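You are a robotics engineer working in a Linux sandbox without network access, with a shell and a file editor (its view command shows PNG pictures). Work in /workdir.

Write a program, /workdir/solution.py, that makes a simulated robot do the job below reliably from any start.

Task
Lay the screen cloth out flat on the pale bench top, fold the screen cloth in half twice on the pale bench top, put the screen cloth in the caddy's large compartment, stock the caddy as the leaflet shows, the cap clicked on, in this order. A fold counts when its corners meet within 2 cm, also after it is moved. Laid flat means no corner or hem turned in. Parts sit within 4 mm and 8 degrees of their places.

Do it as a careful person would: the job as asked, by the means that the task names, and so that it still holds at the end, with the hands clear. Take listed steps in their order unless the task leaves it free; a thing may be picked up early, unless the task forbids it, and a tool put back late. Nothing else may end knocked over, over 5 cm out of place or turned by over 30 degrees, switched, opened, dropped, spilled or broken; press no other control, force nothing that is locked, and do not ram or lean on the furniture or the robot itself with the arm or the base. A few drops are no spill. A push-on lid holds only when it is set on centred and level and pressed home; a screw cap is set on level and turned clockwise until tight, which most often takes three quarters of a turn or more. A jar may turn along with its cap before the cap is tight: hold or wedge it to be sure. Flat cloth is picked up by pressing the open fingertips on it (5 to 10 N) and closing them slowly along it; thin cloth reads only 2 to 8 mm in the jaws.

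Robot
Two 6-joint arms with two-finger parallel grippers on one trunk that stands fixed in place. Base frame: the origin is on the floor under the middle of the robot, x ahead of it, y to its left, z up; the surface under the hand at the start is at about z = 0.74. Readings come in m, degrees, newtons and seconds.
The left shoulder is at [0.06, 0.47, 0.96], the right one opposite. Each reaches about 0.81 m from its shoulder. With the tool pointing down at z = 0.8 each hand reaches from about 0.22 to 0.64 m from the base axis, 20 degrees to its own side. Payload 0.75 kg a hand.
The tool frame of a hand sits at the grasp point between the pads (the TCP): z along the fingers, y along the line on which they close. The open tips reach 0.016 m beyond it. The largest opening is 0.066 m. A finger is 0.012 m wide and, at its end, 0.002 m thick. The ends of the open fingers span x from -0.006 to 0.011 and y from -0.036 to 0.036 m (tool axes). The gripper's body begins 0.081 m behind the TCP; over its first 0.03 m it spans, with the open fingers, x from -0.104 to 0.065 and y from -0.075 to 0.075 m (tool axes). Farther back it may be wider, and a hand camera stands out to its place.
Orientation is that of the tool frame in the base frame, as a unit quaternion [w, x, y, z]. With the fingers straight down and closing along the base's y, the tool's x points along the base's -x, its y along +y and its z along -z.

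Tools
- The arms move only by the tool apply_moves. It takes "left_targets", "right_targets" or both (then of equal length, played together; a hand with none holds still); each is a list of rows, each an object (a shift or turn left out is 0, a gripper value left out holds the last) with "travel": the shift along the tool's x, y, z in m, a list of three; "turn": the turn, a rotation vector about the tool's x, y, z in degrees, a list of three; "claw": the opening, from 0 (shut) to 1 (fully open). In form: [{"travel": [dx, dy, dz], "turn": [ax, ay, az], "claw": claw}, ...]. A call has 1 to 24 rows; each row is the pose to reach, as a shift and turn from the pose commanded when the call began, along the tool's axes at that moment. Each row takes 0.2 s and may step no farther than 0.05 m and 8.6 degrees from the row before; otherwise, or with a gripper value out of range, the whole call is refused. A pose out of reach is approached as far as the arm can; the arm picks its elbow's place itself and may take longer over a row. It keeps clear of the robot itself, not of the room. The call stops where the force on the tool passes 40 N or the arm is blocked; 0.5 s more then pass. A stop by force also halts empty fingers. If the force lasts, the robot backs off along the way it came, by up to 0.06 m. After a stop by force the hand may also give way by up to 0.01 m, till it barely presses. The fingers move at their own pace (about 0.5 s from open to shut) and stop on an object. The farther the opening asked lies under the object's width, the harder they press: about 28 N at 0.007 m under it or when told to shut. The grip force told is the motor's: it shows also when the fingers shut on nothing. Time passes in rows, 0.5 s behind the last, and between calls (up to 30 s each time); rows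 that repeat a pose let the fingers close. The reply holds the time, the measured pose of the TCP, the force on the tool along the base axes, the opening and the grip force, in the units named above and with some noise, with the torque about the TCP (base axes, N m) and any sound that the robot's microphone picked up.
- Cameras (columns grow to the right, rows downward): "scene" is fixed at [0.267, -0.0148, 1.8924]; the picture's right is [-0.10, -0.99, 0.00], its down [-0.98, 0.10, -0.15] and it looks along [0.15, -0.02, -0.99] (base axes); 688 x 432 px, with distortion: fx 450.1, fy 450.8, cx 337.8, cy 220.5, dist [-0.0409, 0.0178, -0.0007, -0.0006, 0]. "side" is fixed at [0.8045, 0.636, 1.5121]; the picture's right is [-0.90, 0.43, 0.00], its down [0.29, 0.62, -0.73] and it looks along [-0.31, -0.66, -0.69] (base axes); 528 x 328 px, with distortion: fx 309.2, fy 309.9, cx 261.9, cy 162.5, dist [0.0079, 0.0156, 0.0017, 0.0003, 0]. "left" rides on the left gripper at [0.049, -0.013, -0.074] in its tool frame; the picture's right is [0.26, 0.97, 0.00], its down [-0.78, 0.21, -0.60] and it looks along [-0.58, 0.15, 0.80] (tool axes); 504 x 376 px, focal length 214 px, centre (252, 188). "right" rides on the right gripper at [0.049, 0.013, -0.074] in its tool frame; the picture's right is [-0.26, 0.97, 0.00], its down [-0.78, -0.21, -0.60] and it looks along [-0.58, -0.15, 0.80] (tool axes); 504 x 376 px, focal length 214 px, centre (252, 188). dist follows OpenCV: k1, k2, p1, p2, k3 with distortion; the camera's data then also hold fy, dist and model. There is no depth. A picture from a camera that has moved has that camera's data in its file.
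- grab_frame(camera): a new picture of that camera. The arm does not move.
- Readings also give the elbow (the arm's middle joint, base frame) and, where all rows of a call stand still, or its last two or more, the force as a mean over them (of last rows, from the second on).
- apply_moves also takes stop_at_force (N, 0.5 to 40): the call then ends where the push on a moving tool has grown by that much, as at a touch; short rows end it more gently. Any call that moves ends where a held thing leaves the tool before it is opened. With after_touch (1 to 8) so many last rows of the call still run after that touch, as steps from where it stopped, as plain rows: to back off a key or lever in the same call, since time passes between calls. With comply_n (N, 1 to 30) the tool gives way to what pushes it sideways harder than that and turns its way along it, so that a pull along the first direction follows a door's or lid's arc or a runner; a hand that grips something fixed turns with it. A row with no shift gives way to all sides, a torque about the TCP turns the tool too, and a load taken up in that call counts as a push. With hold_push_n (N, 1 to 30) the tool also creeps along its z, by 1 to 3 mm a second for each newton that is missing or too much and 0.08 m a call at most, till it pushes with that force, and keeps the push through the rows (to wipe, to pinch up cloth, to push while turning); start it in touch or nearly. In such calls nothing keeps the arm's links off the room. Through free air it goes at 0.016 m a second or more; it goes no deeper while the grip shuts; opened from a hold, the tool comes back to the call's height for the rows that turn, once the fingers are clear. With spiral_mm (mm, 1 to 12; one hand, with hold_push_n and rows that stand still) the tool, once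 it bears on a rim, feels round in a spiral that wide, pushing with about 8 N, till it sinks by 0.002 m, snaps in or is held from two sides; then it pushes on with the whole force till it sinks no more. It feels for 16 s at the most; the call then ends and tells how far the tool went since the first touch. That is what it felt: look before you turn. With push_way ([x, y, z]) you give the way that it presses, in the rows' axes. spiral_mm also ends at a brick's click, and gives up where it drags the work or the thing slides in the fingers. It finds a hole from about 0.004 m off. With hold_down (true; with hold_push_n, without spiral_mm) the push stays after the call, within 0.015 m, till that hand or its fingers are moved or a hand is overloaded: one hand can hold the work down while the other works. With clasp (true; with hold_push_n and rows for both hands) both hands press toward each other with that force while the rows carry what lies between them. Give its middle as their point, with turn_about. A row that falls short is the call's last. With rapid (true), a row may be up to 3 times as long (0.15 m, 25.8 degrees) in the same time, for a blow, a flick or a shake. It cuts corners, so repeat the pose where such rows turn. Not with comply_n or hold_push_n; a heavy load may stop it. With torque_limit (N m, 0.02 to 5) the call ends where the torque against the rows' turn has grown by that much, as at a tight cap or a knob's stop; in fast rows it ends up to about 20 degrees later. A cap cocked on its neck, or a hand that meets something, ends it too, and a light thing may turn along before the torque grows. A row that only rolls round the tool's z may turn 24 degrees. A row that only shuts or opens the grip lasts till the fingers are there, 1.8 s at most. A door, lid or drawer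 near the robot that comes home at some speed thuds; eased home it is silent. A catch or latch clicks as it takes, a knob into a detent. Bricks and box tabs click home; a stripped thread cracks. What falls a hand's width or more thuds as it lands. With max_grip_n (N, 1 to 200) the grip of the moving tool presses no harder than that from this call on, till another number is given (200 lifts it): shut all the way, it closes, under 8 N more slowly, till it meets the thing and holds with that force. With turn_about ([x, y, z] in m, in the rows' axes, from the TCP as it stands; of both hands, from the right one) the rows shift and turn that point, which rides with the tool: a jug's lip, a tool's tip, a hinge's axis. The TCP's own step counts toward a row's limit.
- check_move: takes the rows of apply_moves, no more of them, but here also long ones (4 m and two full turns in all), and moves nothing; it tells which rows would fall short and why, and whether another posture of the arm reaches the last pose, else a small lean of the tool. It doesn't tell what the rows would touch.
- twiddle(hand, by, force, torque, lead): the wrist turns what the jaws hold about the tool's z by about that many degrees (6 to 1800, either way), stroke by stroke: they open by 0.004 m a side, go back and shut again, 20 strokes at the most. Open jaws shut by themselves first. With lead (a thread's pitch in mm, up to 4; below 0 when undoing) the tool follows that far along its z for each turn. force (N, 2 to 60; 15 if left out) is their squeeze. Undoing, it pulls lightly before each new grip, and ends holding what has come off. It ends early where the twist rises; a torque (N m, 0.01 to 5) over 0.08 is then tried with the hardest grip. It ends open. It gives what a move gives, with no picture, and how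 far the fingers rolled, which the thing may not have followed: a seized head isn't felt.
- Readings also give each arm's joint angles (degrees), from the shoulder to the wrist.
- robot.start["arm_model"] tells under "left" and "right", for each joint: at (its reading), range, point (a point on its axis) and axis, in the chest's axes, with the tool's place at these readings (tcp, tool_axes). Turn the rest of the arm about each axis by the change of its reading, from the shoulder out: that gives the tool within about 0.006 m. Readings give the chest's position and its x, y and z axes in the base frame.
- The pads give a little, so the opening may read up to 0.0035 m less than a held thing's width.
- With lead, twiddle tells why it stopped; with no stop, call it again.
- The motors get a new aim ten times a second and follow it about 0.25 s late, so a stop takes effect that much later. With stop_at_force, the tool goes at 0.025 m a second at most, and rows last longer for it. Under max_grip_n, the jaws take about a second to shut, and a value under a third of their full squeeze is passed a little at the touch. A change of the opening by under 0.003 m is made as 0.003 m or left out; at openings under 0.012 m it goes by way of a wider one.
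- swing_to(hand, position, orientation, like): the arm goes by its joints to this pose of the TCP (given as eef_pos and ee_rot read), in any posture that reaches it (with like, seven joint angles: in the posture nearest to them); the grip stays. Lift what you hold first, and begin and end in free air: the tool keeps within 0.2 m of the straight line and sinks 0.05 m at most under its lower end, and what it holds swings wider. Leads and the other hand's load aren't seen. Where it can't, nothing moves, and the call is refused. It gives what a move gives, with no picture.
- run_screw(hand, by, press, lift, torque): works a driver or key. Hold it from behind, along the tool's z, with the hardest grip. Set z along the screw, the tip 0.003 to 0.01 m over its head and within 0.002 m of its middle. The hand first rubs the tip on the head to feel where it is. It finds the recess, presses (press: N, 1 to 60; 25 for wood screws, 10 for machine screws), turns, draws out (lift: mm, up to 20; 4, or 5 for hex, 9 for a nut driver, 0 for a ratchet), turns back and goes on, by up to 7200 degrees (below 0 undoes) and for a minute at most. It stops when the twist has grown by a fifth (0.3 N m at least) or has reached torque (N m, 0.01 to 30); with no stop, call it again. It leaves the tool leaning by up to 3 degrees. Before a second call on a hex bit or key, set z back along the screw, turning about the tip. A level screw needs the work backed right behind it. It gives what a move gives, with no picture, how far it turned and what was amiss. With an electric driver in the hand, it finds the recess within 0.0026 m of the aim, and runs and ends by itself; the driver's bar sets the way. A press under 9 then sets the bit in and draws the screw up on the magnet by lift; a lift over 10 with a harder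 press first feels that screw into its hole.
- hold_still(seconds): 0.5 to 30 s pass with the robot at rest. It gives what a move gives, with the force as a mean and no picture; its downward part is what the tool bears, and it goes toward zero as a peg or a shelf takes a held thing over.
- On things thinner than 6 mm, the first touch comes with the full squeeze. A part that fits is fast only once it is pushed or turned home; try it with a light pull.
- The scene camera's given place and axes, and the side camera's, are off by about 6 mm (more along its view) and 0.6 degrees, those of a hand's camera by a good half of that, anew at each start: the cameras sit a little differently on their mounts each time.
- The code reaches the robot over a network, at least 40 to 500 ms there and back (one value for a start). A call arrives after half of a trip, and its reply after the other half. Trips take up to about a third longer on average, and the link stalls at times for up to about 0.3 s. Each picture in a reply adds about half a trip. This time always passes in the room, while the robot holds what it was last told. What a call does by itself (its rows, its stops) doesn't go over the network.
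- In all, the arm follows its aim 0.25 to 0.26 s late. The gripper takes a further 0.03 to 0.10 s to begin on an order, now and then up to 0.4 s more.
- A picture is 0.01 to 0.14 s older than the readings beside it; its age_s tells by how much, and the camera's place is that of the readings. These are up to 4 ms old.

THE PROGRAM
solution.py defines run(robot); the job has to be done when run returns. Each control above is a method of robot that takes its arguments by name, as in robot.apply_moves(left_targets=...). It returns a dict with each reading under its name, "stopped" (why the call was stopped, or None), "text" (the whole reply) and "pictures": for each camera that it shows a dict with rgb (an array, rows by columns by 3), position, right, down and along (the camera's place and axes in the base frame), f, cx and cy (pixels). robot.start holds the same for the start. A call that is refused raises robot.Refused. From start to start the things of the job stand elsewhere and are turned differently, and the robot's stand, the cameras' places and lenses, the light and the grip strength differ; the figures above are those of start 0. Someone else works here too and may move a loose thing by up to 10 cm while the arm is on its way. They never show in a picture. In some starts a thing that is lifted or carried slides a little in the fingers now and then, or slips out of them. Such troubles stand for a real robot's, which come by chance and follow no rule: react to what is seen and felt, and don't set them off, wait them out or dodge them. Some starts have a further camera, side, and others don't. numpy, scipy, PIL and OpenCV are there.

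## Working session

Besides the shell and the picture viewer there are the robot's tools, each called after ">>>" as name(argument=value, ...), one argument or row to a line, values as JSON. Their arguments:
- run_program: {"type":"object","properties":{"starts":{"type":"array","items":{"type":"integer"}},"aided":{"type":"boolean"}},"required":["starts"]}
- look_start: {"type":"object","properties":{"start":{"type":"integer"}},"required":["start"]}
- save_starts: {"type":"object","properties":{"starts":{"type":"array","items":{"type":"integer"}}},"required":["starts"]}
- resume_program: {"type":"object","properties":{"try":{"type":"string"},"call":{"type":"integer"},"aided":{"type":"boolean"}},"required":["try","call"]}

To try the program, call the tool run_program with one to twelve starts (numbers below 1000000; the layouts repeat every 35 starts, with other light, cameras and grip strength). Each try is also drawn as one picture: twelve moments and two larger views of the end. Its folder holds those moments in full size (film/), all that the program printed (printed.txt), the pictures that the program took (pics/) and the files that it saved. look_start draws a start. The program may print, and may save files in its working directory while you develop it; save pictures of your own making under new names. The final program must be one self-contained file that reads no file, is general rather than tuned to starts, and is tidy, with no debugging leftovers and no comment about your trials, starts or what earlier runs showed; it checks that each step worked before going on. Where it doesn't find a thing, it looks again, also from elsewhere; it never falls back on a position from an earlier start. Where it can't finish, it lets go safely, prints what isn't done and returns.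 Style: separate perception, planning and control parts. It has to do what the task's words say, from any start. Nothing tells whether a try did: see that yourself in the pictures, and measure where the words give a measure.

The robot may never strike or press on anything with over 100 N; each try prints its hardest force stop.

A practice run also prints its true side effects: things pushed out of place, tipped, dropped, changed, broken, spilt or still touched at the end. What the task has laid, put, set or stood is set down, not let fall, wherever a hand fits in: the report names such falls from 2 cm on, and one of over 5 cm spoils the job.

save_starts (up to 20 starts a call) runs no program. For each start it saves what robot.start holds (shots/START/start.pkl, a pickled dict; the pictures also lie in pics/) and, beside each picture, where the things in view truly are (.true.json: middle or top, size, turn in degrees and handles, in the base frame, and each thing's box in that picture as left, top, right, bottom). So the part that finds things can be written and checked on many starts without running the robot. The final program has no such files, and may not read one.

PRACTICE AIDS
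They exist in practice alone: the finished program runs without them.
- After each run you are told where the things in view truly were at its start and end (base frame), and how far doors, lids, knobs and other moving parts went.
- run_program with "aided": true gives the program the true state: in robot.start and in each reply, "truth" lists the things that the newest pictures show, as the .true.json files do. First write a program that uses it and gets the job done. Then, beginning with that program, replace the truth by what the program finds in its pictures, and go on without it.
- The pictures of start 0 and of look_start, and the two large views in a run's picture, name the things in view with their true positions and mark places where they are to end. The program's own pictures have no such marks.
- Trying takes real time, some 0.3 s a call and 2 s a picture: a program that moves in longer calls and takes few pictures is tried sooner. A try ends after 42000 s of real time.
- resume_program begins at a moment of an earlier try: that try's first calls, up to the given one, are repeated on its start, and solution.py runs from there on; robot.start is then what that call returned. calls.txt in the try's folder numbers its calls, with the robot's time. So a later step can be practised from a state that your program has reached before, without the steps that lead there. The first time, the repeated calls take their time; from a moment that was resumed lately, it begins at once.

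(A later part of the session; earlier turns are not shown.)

```bash
cd /workdir/src; cat 31_plan_hands.py 50_control.py
```

```text
# ======================================================================================
# Planning: pinches, and ways for one or two hands that hold the cloth
# ======================================================================================

PINCH_OPENING = 0.035
ROW_STEP = 0.03
WRIST_REACH = 0.592


def lean_to_reach(side, tips, hand=HAND + TIP[2], reach=WRIST_REACH):
    """How far the fingers must lean away from the shoulder to bring their tips to these points; 180 out of reach."""
    way = np.asarray(tips) - SHOULDER[side]
    share = (length(way) ** 2 + hand ** 2 - reach ** 2) / (2 * hand * length(way))
    lean = np.degrees(np.arctan2(way[..., 2], length(way[..., :2])) + np.arcsin(np.clip(share, -1, 1)))
    return np.where(share < 0.99, lean, 180.0)


def reaching(errors, tip, yaw, tilt=0.0, roll=0.0):
    """A pose with the fingers tilted towards the heading yaw and rolled to the right of it,
    and leaning outwards no more than they must; or None."""
    radial = rot_z(heading(tip - SHOULDER[errors.side]))
    axes = radial.T @ hand_axes(yaw, tilt) @ rot_x(roll)
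    out, across, up = axes[:, 2] * (HAND + TIP[2])
    least = lean_to_reach(errors.side, tip, np.hypot(out, up), np.sqrt(WRIST_REACH ** 2 - across ** 2))
    for lean in np.arange(max(least - np.degrees(np.arctan2(out, -up)), 0), 95, 2.0):
        pose = Pose.with_tip(tip, radial @ rot_y(-lean) @ axes)
        if reach_left(errors, pose) > 1.5:
            return pose
    return None


def level_tilt(side, tip, yaw):
    """The least tilt with which level fingertips reach a point; 0 if there is none."""
    tilts = np.array(sorted(range(-32, 42, 2), key=abs))
    wrists = [Pose.with_tip(tip, hand_axes(yaw, tilt)).point([0, 0, -HAND]) for tilt in tilts]
    return float(tilts[np.argmax(length(np.array(wrists) - SHOULDER[side]) < WRIST_REACH)])


def filled_in(keys, turning=6.0):
    """Rows from key to key; a key is x, y, z, a heading, and anything else that changes evenly."""
    keys = np.array(keys, float)
    counts = np.maximum(length(np.diff(keys[:, :3], axis=0)) / ROW_STEP, abs(np.diff(keys[:, 3])) / turning).astype(int) + 1
    return np.vstack([np.linspace(a, b, count + 1)[1:] for a, b, count in zip(keys, keys[1:], counts)])


def hand_path(errors, rows):
    """Poses for rows of x, y, z, yaw, tilt and perhaps roll; None if one is out of reach."""
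    path = []
    for row in rows:
        path.append(reaching(errors, np.array(row[:3]), *row[3:]))
        if path[-1] is None:
            return None
    return path


def bar_tip(side, key):
    """Where a hand's tips are for a key of the bar: the middle, heading and length of the line from left to right."""
    return np.r_[key[:2] + MIRROR[side] * key[4] / 2 * direction(key[3]), key[2]]


def bar_paths(errors, keys, twists, tilts=(0, 0)):
    """Poses of both hands for keys of the bar. Near the bench they tilt further, if that keeps the fingertips level."""
    paths = {}
    low = np.array(keys)[:, 2] < BENCH_Z + 0.05
    level = [max([tilt] + [level_tilt(side, bar_tip(side, key), key[3] + twists[side]) for key in np.array(keys)[low]], key=abs)
             for side, tilt in zip(SIDES, tilts)]
    rows = filled_in(np.c_[keys, np.where(low[:, None], level, tilts)])
    for i, side in enumerate(SIDES):
        paths[side] = hand_path(errors[side], [[*bar_tip(side, row), row[3] + twists[side], row[5 + i]] for row in rows])
        if paths[side] is None:
            return None
    return paths


def paths_clear(paths, solids, margin=0.003):
    """Whether there are paths, and hands with shut fingers keep clear of each other and of the solids on them."""
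    if paths is None or None in paths.values():
        return False
    some = {side: path[::-2] for side, path in paths.items()}
    return (all(clearance(hand_balls(pose, 0.004), solids) > margin for path in some.values() for pose in path)
            and (len(some) == 1 or paths_apart(some) > 0.008))


@dataclass
class Spot:
    """A place on the cloth to pinch. The fingers raise a ridge with this heading, give or take the slack."""
    place: np.ndarray
    ridge: float
    slack: float = 30.0
    opening: float = PINCH_OPENING
    floor: float = BENCH_Z


@dataclass
class Pinch:
    """A way to pinch a spot with both fingertips on the bench."""
    place: np.ndarray
    yaw: float
    tilt: float
    opening: float
    cost: float = 0.0
    floor: float = BENCH_Z
    roll: float = 0.0

    def above(self, height):
        """The pose with the fingertips' lowest edge so high over the floor."""
        lowest = 0.005 * abs(np.sin(np.radians(self.tilt)))
        return Pose.with_tip(at_height(self.place, self.floor + height + lowest), hand_axes(self.yaw, self.tilt) @ rot_x(self.roll))

    def dipping(self, way, angle):
        """The same with the hand rolled, so that the finger on the side of the heading way is the lower."""
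        return replace(self, roll=angle * np.sign(wrap(way - self.yaw)))

    def key(self, height):
        return [*self.place, self.floor + height, self.yaw, self.tilt]

    def hovering(self, errors):
        return reaching(errors, at_height(self.place, SAFE_Z), self.yaw, self.tilt)

    def possible(self, errors, solids):
        return (all(reach_left(errors, self.above(height)) > 1 for height in (-0.004, 0.035))
                and self.hovering(errors) is not None
                and all(clearance(hand_balls(self.above(height), self.opening + 0.004), solids) > 0.003
                        for height in (0, 0.03, 0.07)))


def pinches(errors, spot, solids):
    """The ways for one hand to pinch a spot, best first."""
    found, radial = [], heading(spot.place - SHOULDER[errors.side][:2])
    if lean_to_reach(errors.side, at_height(spot.place, BENCH_Z)) > 42:
        return found
    for flip, off in itertools.product((0, 180), np.arange(-90, 90, 15.0)):
        yaw = radial + wrap(spot.ridge + flip + off - radial)
        least = level_tilt(errors.side, at_height(spot.place, BENCH_Z), yaw)
        for tilt in (least + np.copysign(more, least) for more in (0, 12, 24)) if abs(off) <= spot.slack else ():
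            cost = (off / 40) ** 2 + (tilt / 35) ** 2 + ((yaw - radial) / 200) ** 2
            option = Pinch(spot.place, yaw, tilt, spot.opening, cost, spot.floor)
            if abs(tilt) < 42 and option.possible(errors, solids):
                found.append(option)
                break
    return sorted(found, key=lambda option: option.cost)


def both_fit(errors, grips):
    """Whether the hands can come to their pinches together."""
    over = {side: grip.hovering(errors[side]) for side, grip in grips.items()}
    return (min(arms_apart(over), arms_apart({side: grip.above(0) for side, grip in grips.items()})) > 0.016
            and transit({side: stowed(side) for side in SIDES}, over, 0.25) is not None)


def pinch_pairs(errors, spots, solids):
    """The ways to pinch two spots, the first with the left hand, best first."""
    left = pinches(errors["left"], spots[0], solids)
    right = pinches(errors["right"], spots[1], solids) if left else []
    for pair in sorted(itertools.product(left, right), key=lambda pair: pair[0].cost + pair[1].cost):
        if both_fit(errors, dict(zip(SIDES, pair))):
            yield dict(zip(SIDES, pair))


def bar_between(grips, height=0.0):
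    """The key of the bar between two pinches, and each hand's yaw against it."""
    left, right = (grips[side].place for side in SIDES)
    way = -90 + wrap(heading(right - left) + 90)
    return np.r_[(left + right) / 2, BENCH_Z + height, way, length(right - left)], {side: grips[side].yaw - way for side in SIDES}


def room_at(bench, places):
    """How far places on the bench are from its edges and from the things on it."""
    solids = [bench.tray, bench.caddy, *bench.standing()]
    return np.min([solid.beside(places) - 0.06 * (solid.top > CARRY_Z) for solid in solids]
                  + [places[..., 0] - bench.corner[0] + 0.005, bench.corner[0] + 0.46 - places[..., 0]], axis=0)


def over_work_area(errors, bench, z):
    place = bench.work_area().middle / 2 + [0.18, 0.01 - 0.05 * MIRROR[errors.side]]
    return reaching(errors, at_height(place, z), heading(place - SHOULDER[errors.side][:2]))


def paying_out(hang, end=0.008):
    """Ways back from the end, and heights, along which a hanging cloth first grazes the bench and is then paid out."""
    return [(hang + 0.04, hang + 0.012), (hang - 0.025, hang - 0.02), (0.42 * hang, max(0.55 * hang, end + 0.03)), (0.0, end)]


@dataclass
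class Trail:
    """How a hanging cloth is to be laid down behind the fingertips."""
    steps: list             # the fingertips' ways back from the end, and their heights
    shape: list             # the cloth's outline about the end: ahead, to the left
    ways: dict              # the headings in which the fingertips may travel, each with a cost
    rate: object = None     # gives further costs for ends and a heading, if it matters where the cloth lies

    def keys(self, end, way, *rest):
        return np.array([[*(end - back * direction(way)), BENCH_Z + height, *rest] for back, height in self.steps])

    def sites(self, bench, sides, gap=0.0):
        """Costs, ends and headings, best first."""
        grid = Grid(bench.place(0.02, 0.84), bench.place(0.42, 0.26), 0.0125)
        ends, sites = grid.xy.reshape(-1, 2), []
        outline = resampled(np.array(self.shape), 0.03)
        for way, cost in self.ways.items():
            room = room_at(bench, ends[:, None] + outline @ rot_z(way)[:2, :2].T).min(1)
            cost = cost + (self.rate(ends, way) if self.rate else 0) + (np.maximum(0.022 - room, 0) / 0.012) ** 2
            for side, (back, height) in itertools.product(sides, (self.steps[0], (0, 0.008))):
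                tips = ends - back * direction(way) + [0, -MIRROR[side] * gap / 2] @ rot_z(wrap(way, 180))[:2, :2].T
                lean = np.maximum(lean_to_reach(side, at_height(tips, BENCH_Z + height)), 0)
                cost = cost + (lean / (25 if back == 0 else 60)) ** 2 + 50 * (lean > (42 if back == 0 else 90))
                cost = cost + (np.maximum(tips[:, 0] - bench.corner[0] - 0.44, 0) / 0.01) ** 2 + (np.maximum(0.23 - tips[:, 0], 0) / 0.02) ** 2
            sites += [(cost[i], ends[i], way) for i in np.argsort(cost)[:40:5]]
        return sorted(sites, key=lambda site: site[0])


# ======================================================================================
# Control: soft arms that follow true poses
# ======================================================================================

ROW_TIME, ROWS_PER_CALL = 0.2, 24
ROW_SHIFT, ROW_TURN = 0.048, 8.2


def quaternion(axes):
    x, y, z, w = Rotation.from_matrix(axes).as_quat()
    return [float(w), float(x), float(y), float(z)]


def eased(count):
    """Shares of a way after each of count rows, with a soft start and stop."""
    t = np.arange(1, count + 1) / count
    return t - 0.6 * np.sin(2 * np.pi * t) / (2 * np.pi)


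def rows_needed(start, goal, speed):
    turn = np.degrees(length(turn_vector(start.axes.T @ goal.axes)))
    return int(np.ceil(1.6 * max(length(goal.place - start.place) / (speed * ROW_TIME), turn / 7.0, 0.6)))


def straight(start, goal, speed=0.15, count=None):
    """Poses that take the fingertips along a straight line."""
    turn = turn_vector(start.axes.T @ goal.axes)
    return [Pose.with_tip(start.tip + t * (goal.tip - start.tip), start.axes @ turn_matrix(t * turn))
            for t in eased(count or rows_needed(start, goal, speed))]


def around(side, start, goal, speed=0.2):
    """Poses that take the hand round its shoulder, never twisting the wrist past its stop."""
    def coordinates(pose):
        reach = pose.place - SHOULDER[side]
        axes = rot_z(-heading(reach)) @ pose.axes
        axis = np.cross(-UP, axes[:, 2])
        lean = unit(axis) * np.arctan2(length(axis), -axes[2, 2])
        twist = heading((turn_matrix(-lean) @ axes @ FINGERS_DOWN)[:, 0])
        return np.r_[heading(reach), length(reach[:2]), reach[2], twist, lean]

    def pose_at(c):
        return Pose(SHOULDER[side] + at_height(c[1] * direction(c[0]), c[2]),
                    rot_z(c[0]) @ turn_matrix(c[4:]) @ rot_z(c[3]) @ FINGERS_DOWN)

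    first, change = coordinates(start), coordinates(goal) - coordinates(start)
    fine = [pose_at(first + t * change) for t in np.linspace(0, 1, 9)]
    count = int(np.ceil(sum(rows_needed(a, b, speed) - 0.5 for a, b in zip(fine, fine[1:]))))
    return [pose_at(first + t * change) for t in eased(count)]


class Arm:
    """One arm: its errors, where it was told to be, and where the motors say it is."""

    def __init__(self, side):
        self.side, self.errors = side, ArmErrors(side)
        self.joints = self.command = self.aim = None
        self.way, self.trim = np.ones(6), np.zeros(6)
        self.width = self.opening = FULL_OPENING
        self.force, self.in_step, self.misses = np.zeros(3), False, 0

    def update(self, reply):
        w, x, y, z = reply[self.side + "_ee_rot"]
        read = Pose(np.array(reply[self.side + "_eef_pos"]), Rotation.from_quat([x, y, z, w]).as_matrix())
        self.joints, self.width = inverse(self.side, read), reply[self.side + "_gripper_width"]
        self.force = np.array(reply.get(self.side + "_mean force", reply[self.side + "_contact_force"]))

    @property
    def pose(self):
        return self.errors.true_pose(self.joints)

    @property
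    def goal(self):
        return self.errors.true_pose(self.aim)

    @property
    def held_up(self):
        """By how much something keeps the fingertips above their goal."""
        return self.pose.tip[2] - self.goal.tip[2]

    def lag(self):
        """By how much each joint stays off its command, from weight and from friction."""
        shoulder, elbow, wrist = gravity_levers(self.aim)
        sag = np.array([0, 3.0 * shoulder, 1.6 * elbow, 0, 1.2 * wrist, 0])
        friction = np.array([0.13, 0.17 + 1.7 * shoulder, 0.45, 0.08, 0.2, 0.18])
        return sag - friction * self.way + self.trim

    def command_for(self, pose):
        """Take aim at a true pose and give the pose to command for it."""
        aim = self.errors.motor_angles(pose)
        self.way = np.clip(self.way + (aim - self.aim) / 0.08, -1, 1)
        self.aim = aim
        return forward(self.side, aim - self.lag())

    def lost_command(self):
        """After a stop, the commanded pose is the measured one."""
        self.aim, self.way, self.in_step = self.joints.copy(), np.zeros(6), False
        self.command = forward(self.side, self.aim)


class Rig:
    """The robot: moves in true poses, and pictures with true camera poses."""

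    def __init__(self, robot):
        self.robot, self.arms = robot, {side: Arm(side) for side in SIDES}
        self.scene_pose, self.reply, self.heard = None, None, ""
        self.take(robot.start)
        for arm in self.arms.values():
            arm.lost_command()

    def take(self, reply):
        self.reply, self.heard = reply, self.heard + str(reply.get("heard") or "")
        for arm in self.arms.values():
            arm.update(reply)
        return reply

    @property
    def errors(self):
        return {side: arm.errors for side, arm in self.arms.items()}

    def swing(self, side, pose):
        """Go to a pose through free air; this also makes the commanded pose known exactly."""
        arm = self.arms[side]
        for short in (0.0, 0.01, 0.03):
            arm.trim, arm.in_step = np.zeros(6), True
            arm.command = arm.command_for(pose.shifted(short * unit(SHOULDER[side] - pose.place)))
            try:
                if self.take(self.robot.swing_to(hand=side, position=arm.command.place.tolist(),
                                                 orientation=quaternion(arm.command.axes)))["stopped"]:
                    arm.lost_command()
                return
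            except self.robot.Refused:
                log('REFUSED swing', side, traceback.format_exc()[-300:])  #D
                arm.lost_command()
        raise Mishap(f"the {side} arm cannot get to its pose")

    def play(self, paths, openings=None, **options):
        """Follow a list of true poses with each hand named; openings gives widths, one or one a row."""
        openings = openings or {}
        count = max([len(path) for path in paths.values()] + [np.size(widths) for widths in openings.values()])
        padded = lambda items: list(items) + [items[-1]] * (count - len(items))
        sides = [side for side in SIDES if side in paths or side in openings]
        commands = {side: [self.arms[side].command_for(pose) for pose in padded(paths[side])] if side in paths
                    else [self.arms[side].command] * count for side in sides}
        widths = {side: padded(np.atleast_1d(openings[side])) for side in openings}
        steps, last = [], {side: self.arms[side].command for side in sides}
        for i in range(count):
            pieces = max(self.pieces(last[side], commands[side][i]) for side in sides)
            for k in range(1, pieces + 1):
                steps.append({side: (self.between(last[side], commands[side][i], k / pieces),
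                                     widths[side][i] if side in widths else None) for side in sides})
            last = {side: commands[side][i] for side in sides}
        size = int(np.ceil(len(steps) / np.ceil(len(steps) / ROWS_PER_CALL)))
        for first in range(0, len(steps), size):
            chunk = steps[first:first + size]
            rows = {side + "_targets": [self.row(self.arms[side], *step[side]) for step in chunk] for side in sides}
            reply = self.take(self.robot.apply_moves(**rows, **options))
            for side in sides:
                self.arms[side].command, width = chunk[-1][side]
                if width is not None:
                    self.arms[side].opening = width
                if reply["stopped"]:
                    self.arms[side].lost_command()
            if reply["stopped"]:
                break
        return reply

    @staticmethod
    def pieces(start, goal):
        turn = np.degrees(length(turn_vector(start.axes.T @ goal.axes)))
        return int(max(length(goal.place - start.place) / ROW_SHIFT, turn / ROW_TURN)) + 1

    @staticmethod
    def between(start, goal, share):
        return Pose(start.place + share * (goal.place - start.place),
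                    start.axes @ turn_matrix(share * turn_vector(start.axes.T @ goal.axes)))

    @staticmethod
    def row(arm, pose, width):
        row = {"travel": arm.command.local(pose.place).tolist(),
               "turn": np.degrees(turn_vector(arm.command.axes.T @ pose.axes)).tolist()}
        if width is not None:
            row["claw"] = float(np.clip(width / FULL_OPENING, 0, 1))
        return row

    def move(self, side, *poses, speed=0.15, opening=None, **options):
        """Go straight through the poses, one after the other."""
        stations = [self.arms[side].goal, *poses]
        path = [pose for a, b in zip(stations, stations[1:]) for pose in straight(a, b, speed)]
        return self.play({side: path}, None if opening is None else {side: opening}, **options)

    def glide(self, goals, speed=0.15, openings=None, **options):
        """Take each hand named straight to its goal, all in the same time."""
        count = max(rows_needed(self.arms[side].goal, goal, speed) for side, goal in goals.items())
        return self.play({side: straight(self.arms[side].goal, goal, count=count) for side, goal in goals.items()},
                         openings, **options)

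    def travel(self, goals, speed=0.25, openings=None):
        """Take each hand named round its shoulder to its goal, clear of the other arm."""
        paths = transit({side: arm.goal for side, arm in self.arms.items()}, goals, speed)
        if paths is None:
            for side in SIDES:
                self.play({side: around(side, self.arms[side].goal, stowed(side), speed)})
            paths = transit({side: arm.goal for side, arm in self.arms.items()}, goals, speed)
        if paths is None:
            raise Mishap("the arms are in each other's way")
        return self.play(paths, openings)

    def resume(self, side):
        """After a stop or a move that fell short, make the commanded pose known again."""
        self.swing(side, self.arms[side].pose.shifted(UP * 0.01))

    def withdraw(self, side):
        """Draw the hand back along its fingers to a safe height."""
        arm = self.arms[side]
        if arm.pose.tip[2] < SAFE_Z - 0.018:
            self.move(side, drawn_back(arm.goal))
        if not arm.in_step or length(arm.pose.tip - arm.goal.tip) > 0.006:
            self.resume(side)
            if arm.pose.tip[2] < SAFE_Z - 0.018:
                self.move(side, drawn_back(arm.goal))

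    def stow(self, *sides):
        for side in sides:
            self.withdraw(side)
        away = [side for side in sides if length(self.arms[side].goal.place - stowed(side).place) > 0.02]
        if away:
            self.travel({side: stowed(side) for side in away}, speed=0.3)

    def fetch(self, side, pose, opening):
        """Bring one empty hand to a pose in free air, with the other out of the way."""
        self.stow(*(other for other in SIDES if other != side))
        self.withdraw(side)
        self.travel({side: pose}, openings={side: opening})
        self.withdraw(side)

    def settle(self, side, tolerance=0.001, tries=3):
        """In free air, trim the command until the hand is at its goal."""
        arm = self.arms[side]
        for _ in range(tries):
            if length(arm.pose.tip - arm.goal.tip) < tolerance:
                break
            error = arm.aim - arm.joints
            turned = (error * arm.way < 0) & (abs(error) > 0.1)
            arm.trim -= np.where(turned, 0.0, error * (abs(error) > 0.03))
            arm.way = np.where(turned, np.sign(error), arm.way)
            self.play({side: [arm.goal] * 2})

    def ease_down(self, side, pose):
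        """Come down to a pose in free air by small steps, trimming the command after each."""
        arm = self.arms[side]
        for height in (0.007, 0.0035, 0.0):
            self.play({side: straight(arm.goal, pose.shifted(UP * height), speed=0.04) + [pose.shifted(UP * height)]})
            arm.trim -= np.clip(0.8 * (arm.aim - arm.joints), -0.4, 0.4)

    def grip(self, openings, rows=3, **options):
        """Take the fingers of each hand named to a width, evenly over some rows."""
        widths = {side: np.linspace(self.arms[side].width, width, rows + 1)[1:] for side, width in openings.items()}
        return self.play({}, widths, **options)

    def look(self, camera, frames=1):
        pictures = [self.robot.grab_frame(camera=camera)["pictures"][camera] for _ in range(frames)]
        view = View({**pictures[-1], "rgb": np.mean([picture["rgb"] for picture in pictures], axis=0, dtype=np.float32)})
        if camera in SIDES:
            axes = view.pose.axes @ CAMERA_AXES[camera].T
            view.joints = inverse(camera, Pose(view.pose.place - axes @ CAMERA_PLACE[camera], axes))
            arm = self.arms[camera]
            view.pose, view.hidden = arm.errors.camera_pose(view.joints), finger_mask(view, arm.errors.camera_on_hand(), arm.width)
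        elif self.scene_pose is not None:
            view.pose = self.scene_pose
        return view
```

```bash
cd /workdir/dev; cat > a47.py <<'E'
import sys,glob,re,numpy as np
for d in sorted(glob.glob('/workdir/runs/%s_start*'%sys.argv[1])):
    L=open(d+'/log.txt').read().split('\n'); last=None; o=''
    for l in L:
        if m:=re.search(r'\] (f\d+|ridge) corners (\[\[.*\]\]) gaps.*top ([\d.]+)',l):
            C=np.array(eval(m[2]))
            if m[1]=='ridge':
                r=np.argsort(last[:,1]); R=sorted(r[:2],key=lambda i:last[i,2]); Lf=sorted(r[2:],key=lambda i:last[i,2])
                n=np.linalg.norm
                o='%s F1z L%s R%s gather bottom %3.0f top %3.0f ridge z %2.0f'%(d[-2:],last[Lf,2]-740,last[R,2]-740,*[n(last[R[k]]-last[Lf[k]])-n(C[R[k]]-C[Lf[k]]) for k in (0,1)],1000*float(m[3])-740)
            else: last=C
        if 'bear' in l and not o: bear=l.split('bear')[1]
        if o and '] hold' in l and 'hold' not in o: o+=' hold '+l.split('hold')[1]
        if o and 'LAYERS' in l: print(o,re.search('z \[.*max \d+',l)[0],bear); o=''
E
python3 a47.py 084
```

```text
41 F1z L[5 8] R[ 9 16] gather bottom  50 top  52 ridge z 35 hold  [0.0036, 0.004] z [ 1  1  8 13] max 14  {'left': ([3.6, -2.9, 8.8], 3.5, [-4.0, 6.0, 9.0])}
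43 F1z L[7 9] R[1 2] gather bottom  43 top  45 ridge z 33 hold  [0.0027, 0.0042] z [1 1 7 7] max 15  {'left': ([4.1, -3.0, 9.1], 3.0, [-3.0, 7.0, 10.0])}
43 F1z L[1 6] R[1 5] gather bottom  37 top  43 ridge z 30 hold  [0.0023, 0.003] z [2 6 1 9] max 167  {'left': ([5.1, -3.3, 9.8], 3.0, [-3.0, 7.0, 9.0])}
43 F1z L[1 3] R[1 3] gather bottom  34 top  37 ridge z 30 hold  [0.0027, 0.0027] z [1 5 1 4] max 240  {'left': ([4.5, -2.9, 9.7], 3.1, [-3.0, 5.0, 8.0])}
44 F1z L[1 3] R[5 6] gather bottom  45 top  46 ridge z 34 hold  [0.0047, 0.0047] z [1 1 2 5] max 10  {'left': ([3.4, -3.0, 9.0], 2.5, [-5.0, 8.0, 10.0])}
46 F1z L[ 1 10] R[ 2 12] gather bottom  40 top  40 ridge z 34 hold  [0.0049, 0.0047] z [ 1  6  8 18] max 21  {'left': ([2.3, -4.2, 8.4], 4.1, [-3.0, 5.0, 10.0])}
46 F1z L[5 7] R[1 3] gather bottom  53 top  52 ridge z 35 hold  [0.0042, 0.0044] z [ 1  5 11 12] max 14  {'left': ([4.4, -3.7, 8.6], 4.2, [-4.0, 6.0, 11.0])}
47 F1z L[1 8] R[2 2] gather bottom  51 top  54 ridge z 37 hold  [0.0031, 0.0043] z [ 4  3  6 17] max 19  {'left': ([2.1, -4.3, 10.0], 2.1, [-3.0, 7.0, 9.0])}
47 F1z L[1 5] R[ 8 18] gather bottom  48 top  49 ridge z 33 hold  [0.0034, 0.0043] z [ 1  1  7 12] max 13  {'left': ([3.6, -2.4, 8.7], 2.1, [-3.0, 7.0, 8.0])}
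48 F1z L[1 9] R[1 5] gather bottom  39 top  41 ridge z 35 hold  [0.0047, 0.0053] z [ 2  4  6 14] max 16  {'left': ([3.1, -4.8, 9.8], 4.4, [-4.0, 6.0, 9.0])}
48 F1z L[1 6] R[1 3] gather bottom  43 top  46 ridge z 35 hold  [0.0031, 0.009] z [4 1 1 1] max 138  {'left': ([3.5, -4.4, 10.1], 4.5, [-4.0, 7.0, 10.0])}
50 F1z L[ 1 16] R[11 14] gather bottom  55 top  54 ridge z 39 hold  [0.0032, 0.0042] z [ 1  1  2 19] max 26  {'left': ([1.9, -5.1, 9.5], 3.4, [-3.0, 6.0, 9.0])}
51 F1z L[2 4] R[ 8 12] gather bottom  42 top  44 ridge z 37 hold  [0.0044, 0.0115] z [ 1  1  1 10] max 61  {'left': ([0.8, -5.9, 10.2], 3.1, [-5.0, 7.0, 10.0])}
51 F1z L[1 6] R[6 8] gather bottom  46 top  46 ridge z 35 hold  [0.0044, 0.0067] z [ 5  3  4 11] max 14  {'left': ([1.0, -5.5, 8.7], 3.4, [-3.0, 5.0, 7.0])}
56 F1z L[ 4 14] R[2 7] gather bottom  90 top  95 ridge z 60 hold  [0.0028, 0.0042] z [ 1  3 18  8] max 25  {'left': ([4.1, -3.9, 10.1], 3.8, [-5.0, 6.0, 9.0])}
64 F1z L[ 4 10] R[ 1 12] gather bottom  53 top  54 ridge z 36 hold  [0.0047, 0.0044] z [ 1  6  9 16] max 16  {'left': ([4.6, -2.5, 9.9], 4.6, [-4.0, 7.0, 8.0])}
67 F1z L[1 7] R[5 6] gather bottom  45 top  51 ridge z 33 hold  [0.0021, 0.006] z [1 1 1 9] max 48  {'left': ([4.9, -5.3, 9.5], 3.9, [-2.0, 4.0, 8.0])}/workdir/dev/a47.py:14: SyntaxWarning: invalid escape sequence '\['
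  if o and 'LAYERS' in l: print(o,re.search('z \[.*max \d+',l)[0],bear); o=''
```

```bash
cd /workdir/dev; rm -f ../view/a.png; python3 z.py 4 '084_start4[1467]/s*ridge_r*' '084_start64/s*ridge_r*' '084_start48/c68*.pkl' '084_start51/c70[0-3]*.pkl' '084_start67/c43*.pkl' '084_start43/c70*.pkl'
```

```text
(no output)
```

View /workdir/view/a.png

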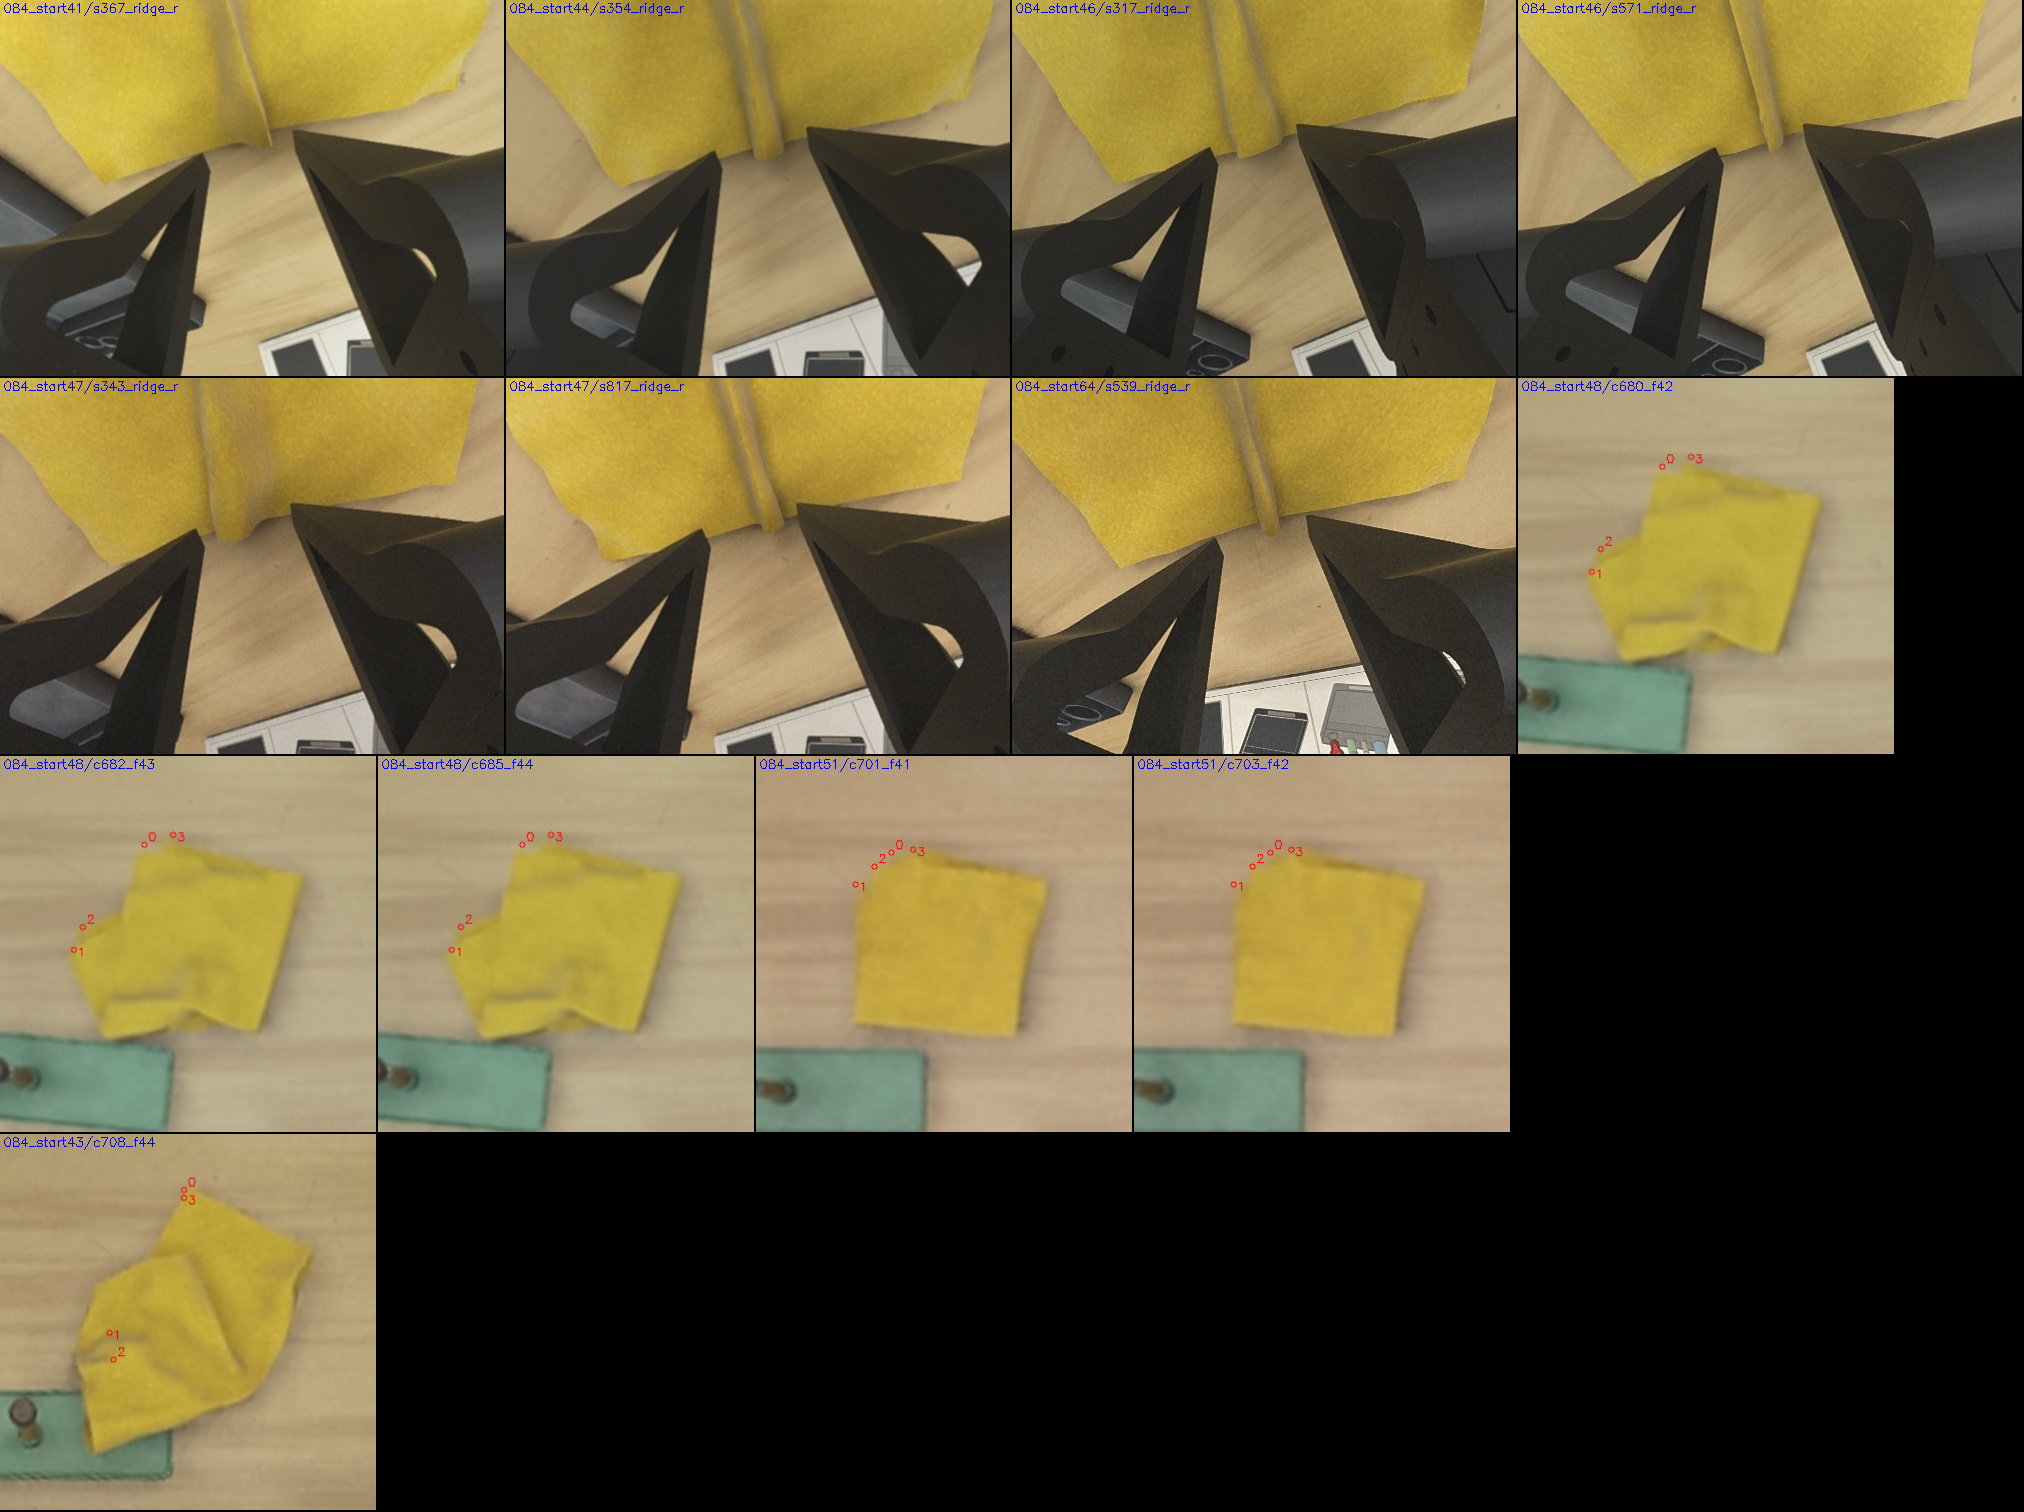

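```bash
cd /workdir/dev; cat t21.py; echo ----; cat t17.py; echo ----; cat x3.py; echo ---; cat build.py; cat ed.py; cat ../src/60_setup.py ../src/30_plan_base.py ../src/20_percept_base.py; grep -n "CAMERA_" ../src/10_geometry.py
```

```text
CAP_T=1500
def run(robot):
    rig=rejoin(robot,'067_start45/ready.pkl',472)
    try:
        bench=Bench(rig.look('scene',2)); put_cloth_away(rig,bench,[])
    except Exception: log(traceback.format_exc())
    log('real',time.time()-T0)
----
FILM+=['ridge','both']
def clog(tag):
    if ORD[0] is not None and tag[0]!='f': tr(tag)
_follow=follow
def follow(rig,paths,**o):
    if len(paths)==2:
        k=int(np.argmax([p.tip[2] for p in paths['left']]))+1
        _follow(rig,{s:p[:k] for s,p in paths.items()}); see(rig,'hang',('side',)); paths={s:p[k:] for s,p in paths.items()}
    _follow(rig,paths,**o)
def mid_hook(bench): layers(bench,ORD[0])
def run(robot):
    rig=begin(robot,ST)
    try:
        bench=Bench(rig.look('scene',2)); bench.fold_faces=rig.extra['faces']; setup(bench); tr('start')
        fold_again(rig,bench); look_at_cloth(rig,bench); layers(bench,ORD[0]); log(lies_folded(bench.cloth,2))
        put_in_caddy(rig,bench); look_at_cloth(rig,bench); layers(bench,ORD[0]); log(lies_in_caddy(bench))
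    except Exception: log(traceback.format_exc())
    log('real',time.time()-T0)
----
ORD=[None]; REF=[None]
def setup(bench):
    closed,inw=bench.cloth.side_facing(bench.fold_faces); REF[0]=(closed,inw); rt=direction(heading(inw)-90)
    C=tc(); r=np.argsort(C[:,:2]@rt); R=sorted(r[2:],key=lambda i:C[i,2]); L=sorted(r[:2],key=lambda i:C[i,2]); ORD[0]=[R[1],R[0],L[0],L[1]]
def tr(tag):
    C=tc()[ORD[0]]*1000; rig=RIG[0]; m,n=REF[0]; I=lambda a:np.round(a).astype(int)
    log('TR',tag,'u',I((C[:,:2]-1000*m)@direction(heading(n)-90)),'v',I((C[:,:2]-1000*m)@n),'z',I(C[:,2]-740),'max %.0f xy %.0f'%(length(C[:,None]-C[None]).max(),length((C[:,None]-C[None])[...,:2]).max()),'top',TRUTH['screen cloth']['top_z'],'w',[a.width for a in rig.arms.values()])
def see(rig,tag,cams=('side',)):
    for c in cams:
        try: shot(rig.look(c),tag+'_'+c)
        except rig.robot.Refused: shot(rig.look('scene'),tag+'_scene')
    tr(tag)
def drag_to(rig,bench,place,way,stations):
    real=bench.compartment; bench.compartment=lambda:replace(real(),middle=np.array(place),yaw=way+90)
    draw_by_spine(rig,bench,stations); bench.compartment=real; bench.fold_faces=direction(way); look_at_cloth(rig,bench); layers(bench,ORD[0])
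---
import glob,sys,os
def source(skip=()):
    return ''.join(open(f).read() for f in sorted(glob.glob('/workdir/src/*.py')))
if __name__=='__main__':
    s=source()
    if len(sys.argv)==1: pass
    open('/workdir/dev/lib.py','w').write(s)
    if 'final' in sys.argv: s=''.join(l for l in s.splitlines(True) if not l.rstrip().endswith('#D')); sys.argv.remove('final')
    for e in sys.argv[1:]: s+='\n\n'+open(e).read()
    open('/workdir/solution.py','w').write(s)
    compile(s,'solution.py','exec')
def sub(p,*pairs):
    p='/workdir/'+p; s=open(p).read()
    for a,b in pairs:
        assert s.count(a)==1,(p,a,s.count(a)); s=s.replace(a,b)
    open(p,'w').write(s)
def cut(p,a,b,new):
    p='/workdir/'+p; s=open(p).read(); i=s.index(a); j=s.index(b,i) if b else len(s); open(p,'w').write(s[:i]+new+s[j:])

def rep(p,a,b): sub('src/'+p,(a,b))


# ======================================================================================
# The job: getting ready
# ======================================================================================

SURVEY_POSES = {        # azimuth, reach, height, lean, twist
    "left": [(58, 0.42, 0.97, 0, -20), (48, 0.54, 0.95, 0, 30), (45, 0.62, 0.94, 25, -30), (35, 0.48, 0.94, -10, -60),
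             (20, 0.42, 0.94, 0, 60), (25, 0.32, 0.95, 10, 0), (60, 0.56, 0.94, 20, -70), (38, 0.46, 0.98, -15, 70)],
    "right": [(50, 0.40, 0.97, 0, -20), (48, 0.54, 0.95, 0, 30), (45, 0.62, 0.94, 25, -30), (28, 0.52, 0.92, -10, -50),
              (10, 0.50, 0.92, 0, 60), (25, 0.32, 0.92, 10, 0), (30, 0.56, 0.90, 15, -70), (35, 0.44, 0.96, -15, 70)]}


def get_ready(rig):
    """Clear the scene camera's view and calibrate the cameras and arms on the bench top."""
    for side in SIDES:
        here = rig.arms[side].pose
        rig.swing(side, Pose(at_height(here.place, max(here.place[2], 1.0)), hand_axes(0)))
    rig.travel({side: stowed(side) for side in SIDES}, openings={side: FULL_OPENING for side in SIDES})
    scene, views = rig.look("scene", 3), {side: [] for side in SIDES}
    given = scene.pose
    for attempt in range(2):
        for side in SIDES:
            for azimuth, reach, z, lean, twist in SURVEY_POSES[side]:
                rig.travel({side: polar_pose(side, azimuth - 6 * attempt, reach - 0.04 * attempt, z, lean, twist)})
                views[side].append(rig.look(side))
            rig.travel({side: stowed(side)})
        scene.pose, errors = given, {side: ArmErrors(side) for side in SIDES}
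        misfit = calibrate(scene, views, errors)
        if misfit < 6:
            rig.scene_pose = scene.pose
            for side in SIDES:
                rig.arms[side].errors = errors[side]
            return scene
    raise Trouble("the cameras could not be calibrated on the bench top")


# ======================================================================================
# Planning: reach, room and ways through free air
# ======================================================================================

JOINT_LIMITS = np.array([[-165, 165], [-98, 67.5], [20, 170], [-120, 120], [12, 120], [-168, 168]])
SAFE_Z = BENCH_Z + 0.16           # empty fingertips at this height pass over all that stands near


def reach_left(errors, pose):
    """How many degrees the tightest joint has to spare at a pose; negative out of reach."""
    joints = errors.motor_angles(pose)
    return float(min((joints - JOINT_LIMITS[:, 0]).min(), (JOINT_LIMITS[:, 1] - joints).min()))


def ball_box(low, high, radius):
    """Balls (x, y, z, radius) that fill a box."""
    ticks = [np.linspace(a + radius, b - radius, int(np.ceil((b - a) / radius / 1.3))) for a, b in zip(low, high)]
    return np.array([[*centre, radius * 1.1] for centre in itertools.product(*ticks)])


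HAND_BALLS = np.vstack([ball_box([-0.042, -0.075, -0.125], [0.042, 0.075, -0.081], 0.02),
                        ball_box([-0.04, -0.04, -0.2], [0.04, 0.04, -0.125], 0.035),
                        ball_box([-0.116, -0.026, -0.145], [-0.04, 0.026, -0.085], 0.025),
                        ball_box([0.03, -0.03, -0.11], [0.068, 0.03, -0.066], 0.018), [[0, 0, -HAND, 0.042]]])


def hand_balls(pose, opening):
    """The hand as balls (x, y, z, radius) in the base frame. The fingers taper towards their tips."""
    rise = np.array([0.002, 0.008, 0.015, 0.024, 0.035, 0.048, 0.063, 0.08])
    radius = 0.002 + 0.19 * rise
    fingers = [np.c_[TIP[0] + edge * 0.004 + 0 * rise, sign * (opening / 2 + radius), TIP[2] - rise, radius]
               for sign in (-1, 1) for edge in (-1, 1)]
    balls = np.vstack([*fingers, HAND_BALLS])
    return np.c_[pose.point(balls[:, :3]), balls[:, 3]]


def arm_balls(side, pose, opening=FULL_OPENING):
    joints, wrist = inverse(side, pose), pose.place - HAND * pose.axes[:, 2]
    elbow = SHOULDER[side] + rot_z(MIRROR[side] * joints[0]) @ rot_y(joints[1]) @ UPPER_ARM
    return np.vstack([hand_balls(pose, opening), np.c_[np.linspace(wrist, elbow, 7), np.full(7, 0.042)]])


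def arms_apart(poses):
    left, right = (arm_balls(side, poses[side]) for side in SIDES)
    return float((cdist(left[:, :3], right[:, :3]) - left[:, 3:] - right[:, 3]).min())


def clearance(balls, solids):
    """The least distance between the balls and the solids, as far as it is under 0.03."""
    low, high = (balls[:, :3] - balls[:, 3:]).min(0), (balls[:, :3] + balls[:, 3:]).max(0)
    middle, extent = (low + high)[:2] / 2, length(high[:2] - low[:2]) / 2
    near = [solid for solid in solids if solid.top > low[2] - 0.03
            and np.hypot(*(solid.middle[:2] - middle)) < extent + np.hypot(*solid.half) + solid.radius + 0.03]
    return min([float((solid.distance(balls[:, :3]) - balls[:, 3]).min()) for solid in near], default=0.03)


def polar_pose(side, azimuth, reach, z, lean=0.0, twist=0.0):
    """A pose at an azimuth (towards the robot's middle) and a reach from the shoulder."""
    yaw = MIRROR[side] * azimuth
    return Pose(at_height(SHOULDER[side][:2] + reach * direction(yaw), z),
                hand_axes(yaw, lean) @ rot_z(-MIRROR[side] * twist))


def stowed(side):
    """Over the robot's own base, where the hand hides nothing of the bench."""
    return polar_pose(side, 88, 0.24, 1.04)


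def paths_apart(paths):
    """The least distance between the arms as they follow their paths row by row."""
    count = max(len(path) for path in paths.values())
    return min(arms_apart({side: path[min(row, len(path) - 1)] for side, path in paths.items()}) for row in range(count))


def transit(starts, goals, speed):
    """Paths that take the hands to their goals, one waiting for the other where they would meet."""
    paths = {side: around(side, starts[side], goals[side], speed) if side in goals else [starts[side]] for side in SIDES}
    options = [paths] + [{**paths, side: [starts[side]] * wait + paths[side]} for wait in (4, 8, 16, 32) for side in goals]
    for option in options:
        if paths_apart(option) > 0.015:
            return {side: option[side] for side in goals}
    return None


# ======================================================================================
# Perception: colours and edges
# ======================================================================================

def blur(image, sigma):
    return cv2.GaussianBlur(image.astype(np.float32, copy=False), (0, 0), sigma)


def disc(radius):
    size = 2 * max(int(round(radius)), 0) + 1
    return cv2.getStructuringElement(cv2.MORPH_ELLIPSE, (size, size))


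def grow(mask, radius):
    return cv2.dilate(mask.astype(np.uint8), disc(radius)) > 0


def shrink(mask, radius):
    return cv2.erode(mask.astype(np.uint8), disc(radius)) > 0


def blobs(mask, smallest=1):
    """The connected parts of a mask, largest first."""
    count, labels, stats, _ = cv2.connectedComponentsWithStats(mask.astype(np.uint8))
    order = sorted(range(1, count), key=lambda i: -stats[i, cv2.CC_STAT_AREA])
    return [labels == i for i in order if stats[i, cv2.CC_STAT_AREA] >= smallest]


def log_colours(rgb, sigma):
    """log(red / green), log(green / blue) and log(green) of each pixel."""
    logs = np.log(blur(rgb, sigma) + 4)
    return np.dstack([logs[..., 0] - logs[..., 1], logs[..., 1] - logs[..., 2], logs[..., 1]])


def wood_colour(view):
    """The log colour of the bench top: the commonest pale, warm colour where the bench has to be."""
    places = view.on_plane(np.dstack(np.indices(view.rgb.shape[:2])[::-1])[::2, ::2])
    values = log_colours(view.rgb, 1.0)[::2, ::2][(abs(places[..., :2] - [0.54, -0.12]) < [0.24, 0.54]).all(-1)]
    values = values[(values[:, 2] > np.log(90)) & (abs(values[:, 0] - 0.2) < 0.19) & (abs(values[:, 1] - 0.4) < 0.3)]
    if len(values) < 300:
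        return np.array([0.18, 0.36, 5.05])
    counts, reds, blues = np.histogram2d(values[:, 0], values[:, 1], bins=[38, 30], range=[[0.01, 0.39], [0.1, 0.7]])
    i, j = np.unravel_index(blur(counts, 1.5).argmax(), counts.shape)
    near = (abs(values[:, 0] - reds[i] - 0.005) < 0.04) & (abs(values[:, 1] - blues[j] - 0.01) < 0.08)
    return np.median(values[near], axis=0)


def tints(view):
    """Log colours relative to the bench top, which takes out the light's and the camera's cast."""
    if "tints" not in view.cache:
        view.cache["tints"] = log_colours(view.rgb, 0.8) - wood_colour(view)
    return view.cache["tints"]


def wood_mask(view):
    tint = tints(view)
    mask = ((tint[..., 0] / 0.085) ** 2 + (tint[..., 1] / 0.17) ** 2 < 1) & (tint[..., 2] > -0.5)
    return grow(shrink(grow(mask, 1), 2), 1)


def find_edges(image, pixels, normals, reach):
    """Where the image rises most along each normal, within reach pixels, and by how much a pixel."""
    steps = np.arange(-reach - 0.5, reach + 0.6, 0.5)
    slope = np.gradient(sample(image, pixels[:, None] + steps[:, None] * normals[:, None]), 0.5, axis=1)
    best = slope[:, 1:-1].argmax(1) + 1
    before, peak, after = (slope[np.arange(len(pixels)), best + k] for k in (-1, 0, 1))
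    offset = steps[best] + 0.25 * np.clip((before - after) / (before - 2 * peak + after - 1e-9), -2, 2)
    return pixels + offset[:, None] * normals, np.where((peak >= before) & (peak >= after), peak, 0.0)


def normals_of(pixels, ahead):
    """Unit normals on the right-hand side of the steps from pixels to ahead, as the picture shows them."""
    along = unit(ahead - pixels)
    return np.stack([-along[..., 1], along[..., 0]], -1)
14:CAMERA_PLACE = {"left": np.array([0.04858, -0.01287, -0.07434]),
16:CAMERA_AXES = {"left": np.array([[0.2567, -0.7758, -0.5765], [0.9665, 0.2061, 0.1530], [0.0002, -0.5964, 0.8027]]),
183:        return Pose(CAMERA_PLACE[self.side] + self.values[9:12],
184:                    turn_matrix(self.values[12:15]) @ CAMERA_AXES[self.side])
```

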